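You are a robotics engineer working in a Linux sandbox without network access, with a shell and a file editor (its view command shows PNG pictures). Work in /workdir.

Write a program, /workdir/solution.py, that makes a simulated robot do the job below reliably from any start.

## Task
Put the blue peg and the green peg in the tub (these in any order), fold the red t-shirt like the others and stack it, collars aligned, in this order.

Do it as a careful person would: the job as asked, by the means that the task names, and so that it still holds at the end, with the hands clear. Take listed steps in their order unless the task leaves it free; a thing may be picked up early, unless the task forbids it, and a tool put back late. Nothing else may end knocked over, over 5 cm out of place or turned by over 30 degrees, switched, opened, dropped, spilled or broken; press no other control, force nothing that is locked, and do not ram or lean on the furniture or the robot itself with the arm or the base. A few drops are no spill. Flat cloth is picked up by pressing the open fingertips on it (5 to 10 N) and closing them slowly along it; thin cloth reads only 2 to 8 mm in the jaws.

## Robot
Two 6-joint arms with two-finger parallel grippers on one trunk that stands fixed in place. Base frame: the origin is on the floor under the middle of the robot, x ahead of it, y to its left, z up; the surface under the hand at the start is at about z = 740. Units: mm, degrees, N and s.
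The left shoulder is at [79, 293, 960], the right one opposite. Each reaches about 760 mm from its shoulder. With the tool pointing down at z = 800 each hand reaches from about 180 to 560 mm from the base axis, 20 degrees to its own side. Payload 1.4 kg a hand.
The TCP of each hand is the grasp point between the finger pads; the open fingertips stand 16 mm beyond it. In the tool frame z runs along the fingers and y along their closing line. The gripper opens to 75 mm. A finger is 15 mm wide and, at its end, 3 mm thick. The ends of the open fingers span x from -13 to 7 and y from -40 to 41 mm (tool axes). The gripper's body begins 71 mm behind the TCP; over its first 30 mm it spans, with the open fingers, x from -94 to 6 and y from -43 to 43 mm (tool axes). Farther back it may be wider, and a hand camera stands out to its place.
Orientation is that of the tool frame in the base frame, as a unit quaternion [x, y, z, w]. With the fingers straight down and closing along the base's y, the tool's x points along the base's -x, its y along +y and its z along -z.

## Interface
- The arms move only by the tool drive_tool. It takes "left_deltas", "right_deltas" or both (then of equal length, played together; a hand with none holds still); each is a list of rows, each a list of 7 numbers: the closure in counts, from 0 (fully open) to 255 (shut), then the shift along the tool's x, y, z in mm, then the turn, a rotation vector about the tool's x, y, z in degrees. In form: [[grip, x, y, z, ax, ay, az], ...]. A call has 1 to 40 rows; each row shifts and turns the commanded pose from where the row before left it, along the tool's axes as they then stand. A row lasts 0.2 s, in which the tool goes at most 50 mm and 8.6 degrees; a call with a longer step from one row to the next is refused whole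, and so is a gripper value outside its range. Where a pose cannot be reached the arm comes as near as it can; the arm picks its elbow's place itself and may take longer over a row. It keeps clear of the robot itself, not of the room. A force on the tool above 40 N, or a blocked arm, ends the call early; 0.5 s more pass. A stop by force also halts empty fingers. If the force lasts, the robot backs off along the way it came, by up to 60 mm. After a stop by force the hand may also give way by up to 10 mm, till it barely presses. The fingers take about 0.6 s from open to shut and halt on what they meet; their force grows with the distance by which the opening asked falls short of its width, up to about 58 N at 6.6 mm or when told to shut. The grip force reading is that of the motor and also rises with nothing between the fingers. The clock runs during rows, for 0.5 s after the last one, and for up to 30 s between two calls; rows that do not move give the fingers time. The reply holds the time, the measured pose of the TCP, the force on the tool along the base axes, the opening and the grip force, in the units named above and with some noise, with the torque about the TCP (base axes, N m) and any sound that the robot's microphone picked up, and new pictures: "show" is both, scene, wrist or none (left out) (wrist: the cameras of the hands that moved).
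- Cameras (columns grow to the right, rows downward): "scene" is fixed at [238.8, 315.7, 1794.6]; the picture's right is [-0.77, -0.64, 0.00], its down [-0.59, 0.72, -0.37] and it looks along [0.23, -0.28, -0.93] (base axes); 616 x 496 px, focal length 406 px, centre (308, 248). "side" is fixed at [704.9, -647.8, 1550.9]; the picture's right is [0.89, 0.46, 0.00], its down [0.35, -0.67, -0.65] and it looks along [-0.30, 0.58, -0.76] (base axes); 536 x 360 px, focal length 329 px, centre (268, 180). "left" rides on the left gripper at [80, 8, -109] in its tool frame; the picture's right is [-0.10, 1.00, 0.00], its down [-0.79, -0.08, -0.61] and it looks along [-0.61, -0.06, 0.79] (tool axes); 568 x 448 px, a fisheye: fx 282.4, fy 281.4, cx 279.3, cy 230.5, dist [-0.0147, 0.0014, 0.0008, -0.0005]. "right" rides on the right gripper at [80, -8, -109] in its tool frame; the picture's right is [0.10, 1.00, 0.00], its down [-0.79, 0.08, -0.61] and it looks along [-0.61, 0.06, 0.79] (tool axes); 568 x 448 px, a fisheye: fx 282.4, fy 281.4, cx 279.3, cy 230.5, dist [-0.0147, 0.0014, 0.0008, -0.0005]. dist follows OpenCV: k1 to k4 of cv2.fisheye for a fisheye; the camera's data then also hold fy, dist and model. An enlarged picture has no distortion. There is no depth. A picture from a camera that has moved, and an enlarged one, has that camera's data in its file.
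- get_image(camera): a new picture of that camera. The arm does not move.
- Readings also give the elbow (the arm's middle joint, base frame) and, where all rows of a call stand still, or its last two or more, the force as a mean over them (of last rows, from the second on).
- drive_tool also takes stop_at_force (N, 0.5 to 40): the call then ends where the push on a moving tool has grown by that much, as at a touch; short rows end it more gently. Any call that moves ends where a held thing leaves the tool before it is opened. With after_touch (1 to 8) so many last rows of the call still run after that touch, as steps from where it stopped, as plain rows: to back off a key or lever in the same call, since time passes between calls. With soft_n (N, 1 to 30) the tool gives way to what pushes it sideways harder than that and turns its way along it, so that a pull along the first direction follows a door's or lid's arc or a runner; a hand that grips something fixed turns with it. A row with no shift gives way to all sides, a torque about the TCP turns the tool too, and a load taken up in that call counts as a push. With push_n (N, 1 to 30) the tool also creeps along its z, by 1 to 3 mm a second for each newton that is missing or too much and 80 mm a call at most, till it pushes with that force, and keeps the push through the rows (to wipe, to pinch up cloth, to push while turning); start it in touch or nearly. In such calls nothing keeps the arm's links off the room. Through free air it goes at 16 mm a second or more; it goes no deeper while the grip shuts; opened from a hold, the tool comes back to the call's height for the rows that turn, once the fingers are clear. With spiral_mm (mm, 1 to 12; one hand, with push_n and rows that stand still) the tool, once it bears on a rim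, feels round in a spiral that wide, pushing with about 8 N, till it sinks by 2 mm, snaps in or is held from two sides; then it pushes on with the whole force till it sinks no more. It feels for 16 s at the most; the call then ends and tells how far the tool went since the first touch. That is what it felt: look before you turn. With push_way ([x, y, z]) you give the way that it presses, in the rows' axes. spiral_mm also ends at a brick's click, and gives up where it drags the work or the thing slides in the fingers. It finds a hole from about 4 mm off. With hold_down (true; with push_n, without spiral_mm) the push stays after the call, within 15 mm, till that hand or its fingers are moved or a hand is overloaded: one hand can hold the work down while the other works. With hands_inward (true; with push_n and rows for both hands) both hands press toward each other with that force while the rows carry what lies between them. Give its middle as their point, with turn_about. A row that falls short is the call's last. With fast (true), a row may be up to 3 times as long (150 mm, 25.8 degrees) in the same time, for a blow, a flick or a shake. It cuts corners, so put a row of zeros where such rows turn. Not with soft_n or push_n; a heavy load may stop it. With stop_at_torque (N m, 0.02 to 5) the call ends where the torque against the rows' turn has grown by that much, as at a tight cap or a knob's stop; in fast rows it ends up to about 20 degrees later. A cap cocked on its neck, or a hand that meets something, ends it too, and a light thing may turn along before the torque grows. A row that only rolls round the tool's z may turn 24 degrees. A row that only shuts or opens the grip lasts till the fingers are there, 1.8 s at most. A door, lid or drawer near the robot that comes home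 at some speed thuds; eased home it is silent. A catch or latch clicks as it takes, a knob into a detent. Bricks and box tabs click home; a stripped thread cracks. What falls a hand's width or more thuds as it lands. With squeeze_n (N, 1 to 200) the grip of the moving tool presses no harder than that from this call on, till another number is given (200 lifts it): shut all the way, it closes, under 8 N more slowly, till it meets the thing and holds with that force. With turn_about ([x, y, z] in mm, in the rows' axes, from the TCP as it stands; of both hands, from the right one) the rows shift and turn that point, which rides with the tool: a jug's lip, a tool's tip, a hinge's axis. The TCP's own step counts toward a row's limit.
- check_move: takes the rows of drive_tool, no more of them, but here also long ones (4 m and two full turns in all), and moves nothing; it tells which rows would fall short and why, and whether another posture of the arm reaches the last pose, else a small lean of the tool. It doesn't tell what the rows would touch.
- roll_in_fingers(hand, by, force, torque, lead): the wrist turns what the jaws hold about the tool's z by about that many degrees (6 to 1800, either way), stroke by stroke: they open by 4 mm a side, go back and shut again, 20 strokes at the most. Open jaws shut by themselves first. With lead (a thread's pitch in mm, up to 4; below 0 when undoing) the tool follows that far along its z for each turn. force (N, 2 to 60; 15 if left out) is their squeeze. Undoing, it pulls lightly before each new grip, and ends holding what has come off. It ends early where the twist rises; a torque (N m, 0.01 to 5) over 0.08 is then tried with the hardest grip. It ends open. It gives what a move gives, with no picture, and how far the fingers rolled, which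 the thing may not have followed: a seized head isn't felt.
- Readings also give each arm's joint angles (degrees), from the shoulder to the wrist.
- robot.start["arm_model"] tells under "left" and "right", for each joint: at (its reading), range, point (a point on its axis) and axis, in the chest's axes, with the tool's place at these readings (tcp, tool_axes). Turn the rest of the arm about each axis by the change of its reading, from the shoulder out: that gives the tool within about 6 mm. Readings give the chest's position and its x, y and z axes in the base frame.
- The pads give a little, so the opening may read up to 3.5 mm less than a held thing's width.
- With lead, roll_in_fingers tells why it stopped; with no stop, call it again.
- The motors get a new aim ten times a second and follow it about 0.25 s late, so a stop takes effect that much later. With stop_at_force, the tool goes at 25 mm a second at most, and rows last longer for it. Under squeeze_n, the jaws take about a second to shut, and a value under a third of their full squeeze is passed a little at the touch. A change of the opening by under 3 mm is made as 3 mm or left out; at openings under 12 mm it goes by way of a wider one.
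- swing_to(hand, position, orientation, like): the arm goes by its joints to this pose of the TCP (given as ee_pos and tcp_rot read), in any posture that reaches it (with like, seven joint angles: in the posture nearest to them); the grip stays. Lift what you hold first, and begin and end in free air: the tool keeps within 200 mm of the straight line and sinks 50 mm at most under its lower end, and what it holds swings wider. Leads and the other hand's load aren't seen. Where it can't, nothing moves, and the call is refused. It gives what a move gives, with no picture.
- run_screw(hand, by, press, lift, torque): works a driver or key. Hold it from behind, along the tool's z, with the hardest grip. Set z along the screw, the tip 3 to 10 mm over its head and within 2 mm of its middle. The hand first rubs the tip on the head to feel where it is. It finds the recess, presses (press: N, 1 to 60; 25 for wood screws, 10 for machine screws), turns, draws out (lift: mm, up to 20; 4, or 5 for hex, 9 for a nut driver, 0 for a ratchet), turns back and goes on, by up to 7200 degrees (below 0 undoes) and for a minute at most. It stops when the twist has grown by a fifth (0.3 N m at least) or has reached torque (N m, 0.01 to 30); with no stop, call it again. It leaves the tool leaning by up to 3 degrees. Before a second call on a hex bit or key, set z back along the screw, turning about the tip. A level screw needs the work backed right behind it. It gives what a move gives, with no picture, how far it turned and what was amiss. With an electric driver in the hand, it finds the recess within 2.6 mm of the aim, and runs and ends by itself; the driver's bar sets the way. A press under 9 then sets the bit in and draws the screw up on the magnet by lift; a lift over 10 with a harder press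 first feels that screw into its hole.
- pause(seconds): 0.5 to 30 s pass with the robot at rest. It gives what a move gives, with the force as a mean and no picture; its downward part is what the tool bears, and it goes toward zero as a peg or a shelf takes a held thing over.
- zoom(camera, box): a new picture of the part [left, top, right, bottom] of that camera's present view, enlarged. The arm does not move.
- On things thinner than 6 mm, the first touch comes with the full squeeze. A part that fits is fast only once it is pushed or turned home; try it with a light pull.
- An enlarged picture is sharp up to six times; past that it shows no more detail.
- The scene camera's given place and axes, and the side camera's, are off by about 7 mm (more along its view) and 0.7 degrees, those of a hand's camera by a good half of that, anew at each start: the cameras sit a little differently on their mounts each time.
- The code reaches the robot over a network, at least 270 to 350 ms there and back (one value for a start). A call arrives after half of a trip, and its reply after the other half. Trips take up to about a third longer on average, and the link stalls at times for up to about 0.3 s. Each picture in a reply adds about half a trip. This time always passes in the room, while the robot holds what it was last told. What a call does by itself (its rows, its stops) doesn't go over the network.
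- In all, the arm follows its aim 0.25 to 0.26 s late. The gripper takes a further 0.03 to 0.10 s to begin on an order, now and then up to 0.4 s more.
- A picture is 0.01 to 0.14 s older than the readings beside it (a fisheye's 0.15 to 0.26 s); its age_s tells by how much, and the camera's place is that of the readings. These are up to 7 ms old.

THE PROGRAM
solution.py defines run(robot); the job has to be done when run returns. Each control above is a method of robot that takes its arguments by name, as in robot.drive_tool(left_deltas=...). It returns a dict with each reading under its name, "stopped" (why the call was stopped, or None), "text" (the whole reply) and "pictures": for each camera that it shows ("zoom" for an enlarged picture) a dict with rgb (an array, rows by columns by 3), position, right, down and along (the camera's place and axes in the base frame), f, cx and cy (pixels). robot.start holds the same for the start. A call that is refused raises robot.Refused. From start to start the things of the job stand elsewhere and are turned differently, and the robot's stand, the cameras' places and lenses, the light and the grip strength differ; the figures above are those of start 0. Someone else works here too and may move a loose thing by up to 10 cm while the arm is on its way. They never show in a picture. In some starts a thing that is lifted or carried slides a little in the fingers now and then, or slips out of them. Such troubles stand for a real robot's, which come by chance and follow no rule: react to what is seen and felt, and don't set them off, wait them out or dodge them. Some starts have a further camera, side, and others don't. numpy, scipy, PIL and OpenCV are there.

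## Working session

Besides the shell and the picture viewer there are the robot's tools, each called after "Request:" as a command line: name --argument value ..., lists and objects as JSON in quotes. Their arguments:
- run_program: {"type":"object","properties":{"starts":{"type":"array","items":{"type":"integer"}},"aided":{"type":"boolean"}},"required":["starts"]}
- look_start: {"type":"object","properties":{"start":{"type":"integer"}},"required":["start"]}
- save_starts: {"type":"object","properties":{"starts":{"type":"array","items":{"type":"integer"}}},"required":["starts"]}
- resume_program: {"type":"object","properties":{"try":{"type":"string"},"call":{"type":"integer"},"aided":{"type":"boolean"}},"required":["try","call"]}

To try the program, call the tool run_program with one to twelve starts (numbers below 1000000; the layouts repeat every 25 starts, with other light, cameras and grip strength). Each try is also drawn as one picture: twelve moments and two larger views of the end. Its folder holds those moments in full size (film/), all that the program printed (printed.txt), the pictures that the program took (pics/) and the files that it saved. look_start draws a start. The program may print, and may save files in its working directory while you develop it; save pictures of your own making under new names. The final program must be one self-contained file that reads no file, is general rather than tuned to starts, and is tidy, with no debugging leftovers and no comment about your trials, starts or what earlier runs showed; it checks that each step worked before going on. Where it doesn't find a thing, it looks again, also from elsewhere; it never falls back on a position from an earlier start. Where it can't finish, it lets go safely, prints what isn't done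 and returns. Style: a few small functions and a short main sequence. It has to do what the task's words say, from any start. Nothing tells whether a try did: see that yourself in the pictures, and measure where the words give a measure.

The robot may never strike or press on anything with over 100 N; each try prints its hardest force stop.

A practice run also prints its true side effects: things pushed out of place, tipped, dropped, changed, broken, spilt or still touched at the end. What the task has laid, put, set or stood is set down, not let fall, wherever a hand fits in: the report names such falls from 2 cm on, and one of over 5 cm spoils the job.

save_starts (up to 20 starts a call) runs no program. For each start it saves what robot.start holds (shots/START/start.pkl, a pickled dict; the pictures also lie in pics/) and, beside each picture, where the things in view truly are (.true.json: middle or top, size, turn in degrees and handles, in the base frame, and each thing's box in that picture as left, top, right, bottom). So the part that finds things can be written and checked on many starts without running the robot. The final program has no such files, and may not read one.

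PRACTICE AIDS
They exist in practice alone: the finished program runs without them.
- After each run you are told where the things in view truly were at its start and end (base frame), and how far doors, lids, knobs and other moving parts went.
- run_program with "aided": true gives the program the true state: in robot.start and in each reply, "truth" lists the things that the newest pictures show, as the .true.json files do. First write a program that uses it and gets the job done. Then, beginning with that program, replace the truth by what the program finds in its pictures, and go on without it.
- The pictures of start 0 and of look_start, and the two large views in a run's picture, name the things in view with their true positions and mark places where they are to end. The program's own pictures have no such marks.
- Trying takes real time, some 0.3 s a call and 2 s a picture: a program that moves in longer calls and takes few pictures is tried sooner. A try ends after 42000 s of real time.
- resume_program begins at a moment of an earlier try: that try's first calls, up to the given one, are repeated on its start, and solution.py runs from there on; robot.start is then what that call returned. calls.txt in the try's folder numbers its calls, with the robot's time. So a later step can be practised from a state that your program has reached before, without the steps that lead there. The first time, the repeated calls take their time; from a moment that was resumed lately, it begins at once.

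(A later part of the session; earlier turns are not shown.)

View /workdir/m0.png

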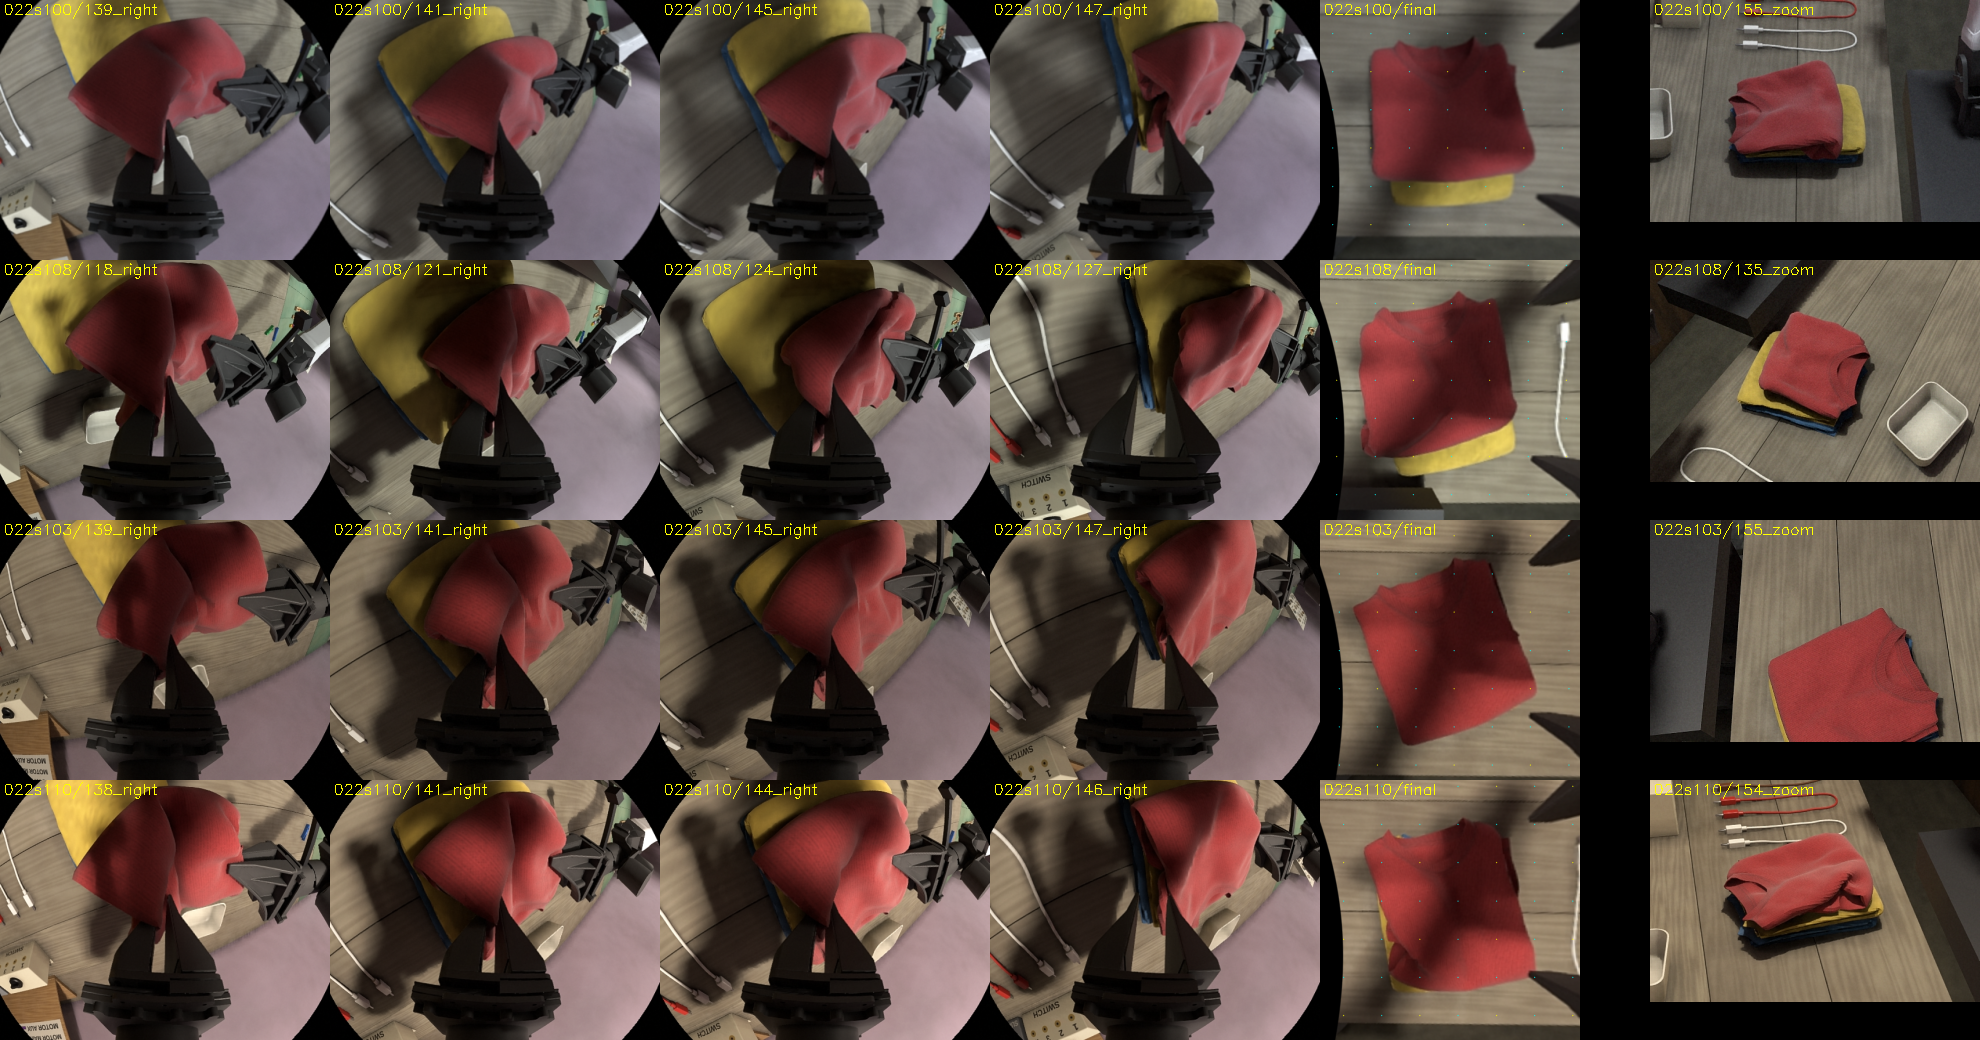

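```bash
cd /workdir/dev; wc -l *.py; cat core.py
```

```text
    22 a1.py
    55 a2.py
    58 a3.py
    16 a4.py
    18 a5.py
    12 a6.py
    60 a7.py
    16 a8.py
    11 a9.py
    20 b1.py
    33 b2.py
    18 b3.py
    19 b4.py
    18 b5.py
    14 b6.py
     8 b7.py
  1210 build_019.py
     8 c1.py
   407 cloth.py
   112 cloth_v1.py
   375 cloth_v2.py
   397 cloth_v3.py
   526 core.py
   431 core_v1.py
   501 core_v2.py
   525 core_v3.py
    66 dbg.py
    28 e1.py
   130 e10.py
    35 e11.py
    14 e12.py
    43 e13.py
    12 e14.py
    21 e15.py
    20 e16.py
    19 e2.py
    24 e3.py
    21 e4.py
    41 e5.py
    52 e6.py
    26 e7.py
   104 e8.py
   108 e9.py
    32 kin.py
    64 lib.py
    87 mock.py
    20 p1.py
   208 pegs.py
   196 pegs_v1.py
   206 pegs_v2.py
    13 sheet.py
     1 st.py
    19 t1.py
    24 view.py
  6524 total
from contextlib import suppress
from itertools import product

import cv2
import numpy as np
from scipy.ndimage import map_coordinates
from scipy.optimize import least_squares
from scipy.spatial import cKDTree
from scipy.spatial.transform import Rotation

TABLE = 740.0
CLOTH = TABLE + 4.0
MIDDLE = np.array([440.0, 0.0])
UP = np.array([0.0, 0.0, 1.0])
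SIDE = {"left": 1, "right": -1}
JOINTS = [0, 1, 3, 4, 5, 6]
FRICTION_LAG = np.radians([0.2, 0.3, 0.95, 1.4, 0.85, 1.0])
LAG_PER_REACH = np.radians([0.0, 2.6, 0.0, 0.0, 0.0, 0.0]) / 1000  # rad / mm
STEADY_SAG = np.radians([0.0, 0.25, 0.1, 0.0, 0.0, 0.0])
STIFFNESS = np.array([80.0, 80.0, 80.0, 10.0, 10.0, 10.0]) * 1000  # N mm / rad
FINGERTIP = np.array([0.0, 0.0, 16.0])
OPEN, SHUT = 75.0, 0.0


class Trouble(Exception):
    """A step did not work."""


def spin(vector):
    return Rotation.from_rotvec(vector).as_matrix()


def unit(vector):
    return vector / np.linalg.norm(vector)


def turn_between(a, b):
    return Rotation.from_matrix(a.T @ b).as_rotvec()


def along(degrees):
    return np.array([np.cos(np.radians(degrees)), np.sin(np.radians(degrees))])


def bearing(vector):
    return np.degrees(np.arctan2(vector[1], vector[0]))


def wrap(degrees, period=360):
    return (degrees + period / 2) % period - period / 2


def at(xy, z):
    return np.array([xy[0], xy[1], z], float)


def attitude(yaw, pitch=0.0, roll=0.0):
    """Fingers down, leaning by pitch towards yaw and by roll to the left of it."""
    lean = Rotation.from_euler("ZXY", [yaw, roll, -pitch], degrees=True)
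    return lean.as_matrix() @ np.diag([-1.0, 1.0, -1.0])


def leaning(yaw, toward, degrees):
    """Fingers down at this yaw, then leant over to point toward a bearing."""
    return spin(at(along(toward - 90), 0) * np.radians(degrees)) @ attitude(yaw)


class Arm:
    """Kinematics of one arm, with what is known of its errors and of its present command."""

    def __init__(self, name, start):
        model, chest = start["arm_model"][name], np.array(start["chest position"])
        self.name = name
        self.zero = np.radians(model["at"])[JOINTS]
        self.limits = np.radians(model["range"])[JOINTS]
        self.limits[2, 0] = np.radians(18)
        self.points = np.array(model["point"])[JOINTS] + chest
        axes = np.array(model["axis"])[JOINTS]
        self.axes = axes / np.linalg.norm(axes, axis=1, keepdims=True)
        self.tcp = np.array(model["tcp"]) + chest
        self.frame = Rotation.from_matrix(np.array(model["tool_axes"]).T).as_matrix()
        self.base = self.points[0, :2]
        self.joint_error, self.camera_error = np.zeros(6), np.zeros(3)
        self.read(start)
        self.restart(self.reading, OPEN)

    def read(self, reply):
        self.q = np.radians(reply[self.name + "_joint angles"])[JOINTS]
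        self.width = reply[self.name + "_grip_width"]
        self.reading = (np.array(reply[self.name + "_ee_pos"]),
                        Rotation.from_quat(reply[self.name + "_tcp_rot"]).as_matrix())

    def restart(self, command, gap):
        """Go on from where the arm stands, under the given commanded TCP pose."""
        self.command, self.lead = command, np.zeros(6)
        tip, frame = self.pose()
        self.goal = dict(tip=tip, frame=frame, gap=gap, press=0.0)

    def chain(self, q):
        turns = spin(self.axes * (q - self.zero)[:, None])
        frame, shift, points, axes = np.eye(3), np.zeros(3), [], []
        for point, axis, turn in zip(self.points, self.axes, turns):
            points.append(frame @ point + shift)
            axes.append(frame @ axis)
            shift = shift + frame @ (point - turn @ point)
            frame = frame @ turn
        return frame @ self.tcp + shift, frame @ self.frame, np.array(points), np.array(axes)

    def forward(self, q):
        """True fingertip place, tool axes and Jacobian at these joint readings."""
        tcp, frame, points, axes = self.chain(q + self.joint_error)
        tip = tcp + frame @ FINGERTIP
        return tip, frame, np.vstack([np.cross(axes, tip - points).T, axes.T])

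    def pose(self):
        return self.forward(self.q)[:2]

    def inverse(self, tip, frame, q=None):
        """Joint readings that bring the fingertips nearest to the pose, and the miss in mm."""
        q = self.zero if q is None else q
        weight = np.array([1, 1, 1, 200, 200, 200])
        for _ in range(40):
            here, axes, jacobian = self.forward(q)
            miss = np.r_[tip - here, axes @ turn_between(axes, frame)] * weight
            if np.abs(miss).max() < 0.1:
                break
            jacobian = jacobian * weight[:, None]
            step = np.linalg.solve(jacobian.T @ jacobian + 100 * np.eye(6), jacobian.T @ miss)
            q = np.clip(q + step * min(1, 0.4 / np.abs(step).max()), *self.limits.T)
        return q, np.linalg.norm(miss)

    def shortfall(self):
        """How far the fingertips stand from their goal, as far as friction explains it."""
        return np.clip(self.goal["tip"] - self.pose()[0], -10, 10)

    def reaches(self, tip, frame, elbow=32):
        q, miss = self.inverse(tip, frame)
        room = np.minimum(q - self.limits[:, 0], self.limits[:, 1] - q)
        return miss < 1 and q[2] > np.radians(elbow) and room.min() > np.radians(3)

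    def least_lean(self, tips, yaw, toward=None, least=0):
        """Tool axes with this yaw, leaning as little as brings all these places into easy reach."""
        for degrees in range(least, 56, 2):
            frame = leaning(yaw, yaw if toward is None else toward, degrees)
            if all(self.reaches(tip, frame) for tip in tips):
                return frame
        raise Trouble(f"the {self.name} hand cannot reach {tips[0].round()}")

    def way_up(self):
        """A place well above the table that the hand reaches with its present tool axes."""
        tip, frame = self.goal["tip"], self.goal["frame"]
        for height, pull in product((max(tip[2], 885), 850, 820), range(0, 200, 20)):
            place = at(tip[:2] + pull * unit(self.base - tip[:2]), height)
            if self.reaches(place, frame, elbow=26):
                return place
        return tip

    def commands(self, goals):
        """TCP poses to command so that the soft, sticky joints follow these goals."""
        q, poses = self.q, []
        for goal in goals:
            target, miss = self.inverse(goal["tip"], goal["frame"], q)
            if miss > 16:
                raise Trouble(f"the {self.name} hand cannot reach {goal['tip'].round()}")
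            travel = target - q
            share = np.minimum(1, (travel / np.radians(0.4)) ** 2)
            self.lead = self.lead + share * (np.sign(travel) - self.lead)
            q = target
            lag = FRICTION_LAG + LAG_PER_REACH * np.linalg.norm(self.chain(q)[2][4, :2] - self.base)
            push = -goal["press"] * self.forward(q)[2][2] / STIFFNESS
            self.aim = np.clip(q + self.lead * lag - STEADY_SAG + push, *self.limits.T)
            poses.append(self.chain(self.aim)[:2])
        return poses


def blend(a, b, share):
    goal = {key: a[key] + (b[key] - a[key]) * share for key in ("tip", "gap", "press")}
    return dict(goal, frame=a["frame"] @ spin(turn_between(a["frame"], b["frame"]) * share))


class Rig:
    """The robot, driven by fingertip goals in the calibrated frame."""

    def __init__(self, robot):
        self.robot = robot
        self.arms = {name: Arm(name, robot.start) for name in SIDE}
        self.left, self.right = self.arms["left"], self.arms["right"]
        self.scene = robot.start["pictures"].get("scene") or robot.get_image(camera="scene")["pictures"]["scene"]
        self.scene_error = np.zeros(6)
        self.parked = set()

    def take(self, reply):
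        for arm in self.arms.values():
            arm.read(reply)
        self.reply = reply
        return reply

    def move(self, routes, step=35.0, **options):
        """Lead each arm through its keys (changes of tip, frame, gap, press; rows), in step."""
        goals, last = {arm: [] for arm in routes}, {arm: arm.goal for arm in routes}
        for keys in zip(*routes.values()):
            ends = {arm: {**last[arm], "rows": 1, **key} for arm, key in zip(routes, keys)}
            count = max(max(end["rows"], np.linalg.norm(end["tip"] - last[arm]["tip"]) / end.get("step", step),
                            np.degrees(np.linalg.norm(turn_between(last[arm]["frame"], end["frame"]))) / 6.5)
                        for arm, end in ends.items())
            count = int(np.ceil(count))
            for arm, end in ends.items():
                goals[arm] += [blend(last[arm], end, (i + 1) / count) for i in range(count)]
                last[arm] = goals[arm][-1]
        poses = {arm: arm.commands(goals[arm]) for arm in routes}
        for arm in routes:
            arm.goal = last[arm]
        return self.play(poses, goals, options)

    def play(self, poses, goals, options):
        rows = {arm: [] for arm in poses}
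        for i in range(len(next(iter(poses.values())))):
            parts = max(max(np.linalg.norm(poses[arm][i][0] - arm.command[0]) / 49,
                            np.degrees(np.linalg.norm(turn_between(arm.command[1], poses[arm][i][1]))) / 8.5, 1)
                        for arm in poses)
            parts = int(np.ceil(parts))
            for arm in poses:
                (place, frame), (end, end_frame) = arm.command, poses[arm][i]
                turn = turn_between(frame, end_frame) / parts
                grip = int(round(255 * (1 - goals[arm][i]["gap"] / OPEN)))
                for k in range(parts):
                    shift = (frame @ spin(turn * k)).T @ (end - place) / parts
                    rows[arm].append([grip, *shift.tolist(), *np.degrees(turn).tolist()])
                arm.command = poses[arm][i]
                self.parked.discard(arm)
        total = len(next(iter(rows.values())))
        for first in range(0, total, 40):
            deltas = {arm.name + "_deltas": rows[arm][first:first + 40] for arm in rows}
            reply = self.take(self.robot.drive_tool(**deltas, **(options if first + 40 >= total else {})))
            if reply["stopped"]:
                for arm in rows:
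                    arm.restart(arm.reading, arm.goal["gap"])
                raise Trouble(reply["stopped"])
            if "out of reach" in reply["text"]:
                for arm in rows:
                    self.swing(arm, *arm.pose())
                raise Trouble("a hand fell short of its way")
        return reply

    def swing(self, arm, tip, frame):
        tcp, axes = arm.chain(arm.inverse(tip, frame)[0])[:2]
        self.take(self.robot.swing_to(hand=arm.name, position=tcp.tolist(),
                                      orientation=Rotation.from_matrix(axes).as_quat().tolist()))
        arm.restart((tcp, axes), arm.goal["gap"])
        self.parked.discard(arm)

    def park(self, *arms):
        """Swing the arms out to the sides, clear of the scene camera's view of the table."""
        for arm in arms or self.arms.values():
            if arm not in self.parked:
                side = SIDE[arm.name]
                self.swing(arm, at(arm.base + 300 * along(80 * side), 960), attitude(80 * side))
                self.parked.add(arm)

    def approach(self, arm, xy):
        """Bring a parked arm over the table, short of a place."""
        if arm in self.parked:
            heading = bearing(xy - arm.base)
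            reach = np.clip(np.linalg.norm(xy - arm.base), 300, 380)
            self.swing(arm, at(arm.base + reach * along(heading), 900), attitude(heading))

    def retreat(self, *arms):
        """Draw the hands up and back, and park them."""
        self.move({arm: [dict(tip=arm.way_up())] for arm in arms}, step=45)
        self.park(*arms)

    def together(self, *stages, **options):
        """Move through stages, each of which holds one key for every arm that takes part."""
        return self.move({arm: [stage[arm] for stage in stages] for arm in stages[0]}, **options)

    def touch_down(self, stage):
        """Lower the hands from above till they press lightly. Gives how much higher each met the floor."""
        self.move({arm: [dict(key, tip=key["tip"] + 22 * UP), dict(key, step=8), dict(press=5.0, rows=2)]
                   for arm, key in stage.items()})
        return {arm: -arm.shortfall()[2] for arm in stage}

    def look(self, centre, radius):
        """An enlarged scene picture of the table round this place."""
        corners = [at(centre + radius * along(a), TABLE) for a in range(0, 360, 30)]
        pixels = project(self.scene, np.array(corners))
        size = np.array(self.scene["rgb"].shape[1::-1])
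        box = np.r_[np.clip(pixels.min(0), 0, size - 20), np.clip(pixels.max(0), 20, size)]
        picture = self.robot.zoom(camera="scene", box=[int(b) for b in box])["pictures"]["zoom"]
        return shifted(picture, self.scene_error[:3], spin(self.scene_error[3:]))

    def peek(self, arm, *keys):
        """Move a hand, and give its camera's picture with the camera's calibrated place."""
        picture = self.move({arm: [*keys, dict(rows=2)]}, show="wrist")["pictures"][arm.name]
        return mounted(picture, arm, arm.reading, arm.q)

    def views(self):
        """Pictures of the table: from above first, then from the hands."""
        self.park()
        yield self.look(MIDDLE, 600)
        for arm in self.arms.values():
            for heading in np.array([30, -10, -50]) * SIDE[arm.name]:
                self.swing(arm, at(arm.base + 330 * along(heading), 960), attitude(heading, 15))
                yield self.peek(arm)
            self.park(arm)

    def find(self, finder, name):
        for picture in self.views():
            if (found := finder(picture)) is not None:
                self.park()
                return found
        raise Trouble(f"{name} is nowhere to be seen")


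# ---------------------------------------------------------------- cameras

def shifted(picture, shift, turn):
    axes = {key: turn @ np.array(picture[key]) for key in ("right", "down", "along")}
    return {**picture, **axes, "position": picture["position"] + shift}


def mounted(picture, arm, reading, q):
    tip, frame, _ = arm.forward(q)
    turn = frame @ reading[1].T
    place = tip + frame @ (arm.camera_error - FINGERTIP) + turn @ (picture["position"] - reading[0])
    return shifted(picture, place - picture["position"], turn)


def project(picture, points):
    offset = points - picture["position"]
    x, y, z = (offset @ picture[key] for key in ("right", "down", "along"))
    if picture.get("model") == "fisheye":
        radius = np.hypot(x, y) + 1e-9
        angle = np.arctan2(radius, z)
        z = radius / (angle * np.polyval([*picture["dist"][::-1], 1], angle ** 2))
    return np.stack([picture["cx"] + picture["f"] * x / z,
                     picture["cy"] + picture.get("fy", picture["f"]) * y / z], -1)


def rays(picture, pixels):
    x = (pixels[:, 0] - picture["cx"]) / picture["f"]
    y = (pixels[:, 1] - picture["cy"]) / picture.get("fy", picture["f"])
    z = np.ones_like(x)
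    if picture.get("model") == "fisheye":
        angle = radius = np.hypot(x, y) + 1e-9
        for _ in range(4):
            angle = radius / np.polyval([*picture["dist"][::-1], 1], angle ** 2)
        z = radius / np.tan(angle)
    directions = np.c_[x, y, z] @ np.array([picture["right"], picture["down"], picture["along"]])
    return directions / np.linalg.norm(directions, axis=1, keepdims=True)


def on_plane(picture, pixels, height):
    directions = rays(picture, pixels)
    drop = np.minimum(directions[:, 2:], -1e-3)
    return (picture["position"] + directions * (height - picture["position"][2]) / drop)[:, :2]


def top_view(picture, centre, radius, height, pitch):
    """Colours on a level square round a place, rows along x and columns along y."""
    steps = np.arange(-radius, radius + pitch / 2, pitch)
    x, y = np.meshgrid(centre[0] + steps, centre[1] + steps, indexing="ij")
    pixels = project(picture, np.dstack([x, y, np.full_like(x, height)])).astype(np.float32)
    return cv2.remap(np.ascontiguousarray(picture["rgb"]), pixels, None, cv2.INTER_LINEAR), np.dstack([x, y])


def channels(picture):
    return cv2.split(cv2.GaussianBlur(picture["rgb"].astype(np.float32), (0, 0), 0.8) + 4)


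def redness(picture):
    r, g, b = channels(picture)
    return (r - np.maximum(g, 0.8 * b)) / (r + g) - np.maximum(0, (g - b) / (r + g))


def yellowness(picture):
    r, g, b = channels(picture)
    return (np.minimum(r, 1.3 * g) - b) / (r + b)


def contours(mask):
    found = cv2.findContours(mask.astype(np.uint8), cv2.RETR_EXTERNAL, cv2.CHAIN_APPROX_NONE)[0]
    return [c[:, 0].astype(float) for c in sorted(found, key=cv2.contourArea, reverse=True)]


def red_contour(picture):
    found = contours(redness(picture) > 0.24)
    if not found:
        raise Trouble("the red t-shirt is not in view")
    return found[0]


def area(outline):
    return cv2.contourArea(outline.astype(np.float32))


def centroid(outline):
    m = cv2.moments(outline.astype(np.float32))
    return np.array([m["m10"], m["m01"]]) / m["m00"]


class Frame:
    """Plane coordinates: u along the heading, v to the left of it."""

    def __init__(self, origin, yaw):
        self.origin, self.yaw = np.array(origin, float), yaw
        self.axes = np.array([along(yaw), along(yaw + 90)])

    def local(self, points):
        return (points - self.origin) @ self.axes.T

    def world(self, u, v):
        return self.origin + np.array([u, v]) @ self.axes


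def boxed(outline, yaw):
    """Middle frame and size of the rectangle with this heading round an outline."""
    frame = Frame([0, 0], yaw)
    local = frame.local(outline)
    return Frame(frame.world(*(local.min(0) + local.max(0)) / 2), yaw), np.ptp(local, axis=0)


def mirror_axis(outline):
    """Frame at the centroid of an outline, along its best axis of symmetry."""
    centre, tree = centroid(outline), cKDTree(outline)

    def misfit(yaw):
        frame = Frame(centre, yaw)
        return tree.query(centre + frame.local(outline[::4]) * [1, -1] @ frame.axes)[0].mean()

    rough = min(range(-90, 90, 3), key=misfit)
    return Frame(centre, min(np.arange(rough - 3, rough + 3, 0.2), key=misfit))


def flat_shirt(outline):
    """Frame of a flat shirt (origin at the collar, u to the hem), with its outline in it."""
    frame = mirror_axis(outline)
    u, v = frame.local(outline).T
    if u[np.abs(v).argmax()] > 0:
        frame, u = Frame(frame.origin, wrap(frame.yaw + 180)), -u
    frame = Frame(frame.world(u.min(), 0), frame.yaw)
    return frame, frame.local(outline)


# ---------------------------------------------------------------- calibration

def edge_pixels(picture):
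    """Points of the shirt's outline where it borders on bare table."""
    pixels = red_contour(picture)
    cols, rows = pixels.astype(int).T
    down, right = np.gradient(cv2.GaussianBlur(redness(picture), (0, 0), 1.5))
    outward = -np.c_[right[rows, cols], down[rows, cols]]
    outward /= np.linalg.norm(outward, axis=1, keepdims=True) + 1e-9
    size = np.array(picture["rgb"].shape[1::-1])
    beyond = np.clip(pixels + 5 * outward, 0, size - 1).astype(int)
    r, g, b = cv2.GaussianBlur(picture["rgb"], (0, 0), 1)[beyond[:, 1], beyond[:, 0]].astype(float).T
    clear = (r > 55) & (r > 1.03 * b) & (r < 1.5 * g) & (pixels.min(1) > 5) & ((size - pixels).min(1) > 6)
    return (pixels + 0.5 * outward)[clear]


def fit_errors(rig, overview, views):
    """Fit camera and joint errors so that all pictures agree on the shirt's outline."""
    margin = 150
    mask = np.zeros(np.add(overview["rgb"].shape[:2], 2 * margin), np.uint8)
    cv2.fillPoly(mask, [red_contour(overview).astype(np.int32) + margin], 1)
    distance = cv2.distanceTransform(1 - mask, cv2.DIST_L2, 5) - cv2.distanceTransform(mask, cv2.DIST_L2, 5)
    distance = cv2.GaussianBlur(distance - 0.5 * np.sign(distance), (0, 0), 1)
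    distance *= (overview["position"][2] - TABLE) / overview["f"]
    spread = np.r_[5, 5, 8, np.radians([0.5] * 3), np.tile(np.r_[np.radians([0.5, 0.3, 0.4, 2, 2, 2]), 3.5, 3.5, 3.5], 2)]

    def residuals(x, scale):
        errors = x * spread
        rig.scene_error = errors[:6]
        for arm, own in zip(rig.arms.values(), errors[6:].reshape(2, 9)):
            arm.joint_error, arm.camera_error = own[:6], own[6:]
        scene, misses = shifted(overview, errors[:3], spin(errors[3:6])), []
        for arm, reading, q, picture, pixels, weights in views:
            points = on_plane(mounted(picture, arm, reading, q), pixels, CLOTH)
            seen = project(scene, np.c_[points, np.full(len(points), CLOTH)]) + margin
            misses.append(weights * map_coordinates(distance, seen.T[::-1], order=1, mode="nearest"))
        misses = np.concatenate(misses)
        return np.r_[np.sign(misses) * scale * np.sqrt(np.log1p((misses / scale) ** 2)) / 3, x]

    x = np.zeros(len(spread))
    for scale in (6.0, 1.5):
        x = least_squares(residuals, x, args=(scale,), max_nfev=12).x
    return 3 * np.median(np.abs(residuals(x, 1e3)[:-len(x)]))


def calibrate(rig):
    rig.park()
    overview = rig.look(MIDDLE, 400)
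    shirt, _ = flat_shirt(on_plane(overview, red_contour(overview), CLOTH))
    views = []
    for arm in rig.arms.values():
        side = SIDE[arm.name]
        rig.swing(arm, at(arm.base + [320, 0], 920), attitude(0))
        for u, v, z, yaw in ((200, 230, 850, 0), (350, 130, 810, 0), (230, 30, 810, -20),
                             (130, -140, 810, -55), (70, 70, 830, -80), (120, 170, 880, -40)):
            tip = at(shirt.world(u, v * side), z)
            try:
                frame = arm.least_lean([tip], yaw * side, least=6)
                rig.move({arm: [dict(tip=tip, frame=frame), dict(rows=2)]}, show="wrist")
            except Trouble:
                continue
            picture = rig.reply["pictures"][arm.name]
            pixels = edge_pixels(picture)[::5]
            steepness = -rays(picture, pixels)[:, 2]
            pixels, steepness = pixels[steepness > 0.2], steepness[steepness > 0.2]
            blur = (picture["position"][2] - TABLE) / steepness ** 2 / picture["f"]
            views.append((arm, arm.reading, arm.q, picture, pixels, 1 / (1 + blur)))
        rig.park(arm)
    return fit_errors(rig, overview, views)


def follow(frame, marks, outline):
    """Move the frame so that the marks (in its coordinates) lie on the outline again."""
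    tree = cKDTree(outline)

    def misses(x):
        moved = Frame(frame.origin + x[:2], frame.yaw + x[2] / 4)
        return np.r_[tree.query(moved.origin + marks @ moved.axes, k=2)[0].mean(1), 0.05 * x]

    x = np.zeros(3)
    for scale in (10.0, 2.0):
        x = least_squares(misses, x + 1e-3, loss="cauchy", f_scale=scale, x_scale=5, diff_step=None).x
    return Frame(frame.origin + x[:2], frame.yaw + x[2] / 4)
```

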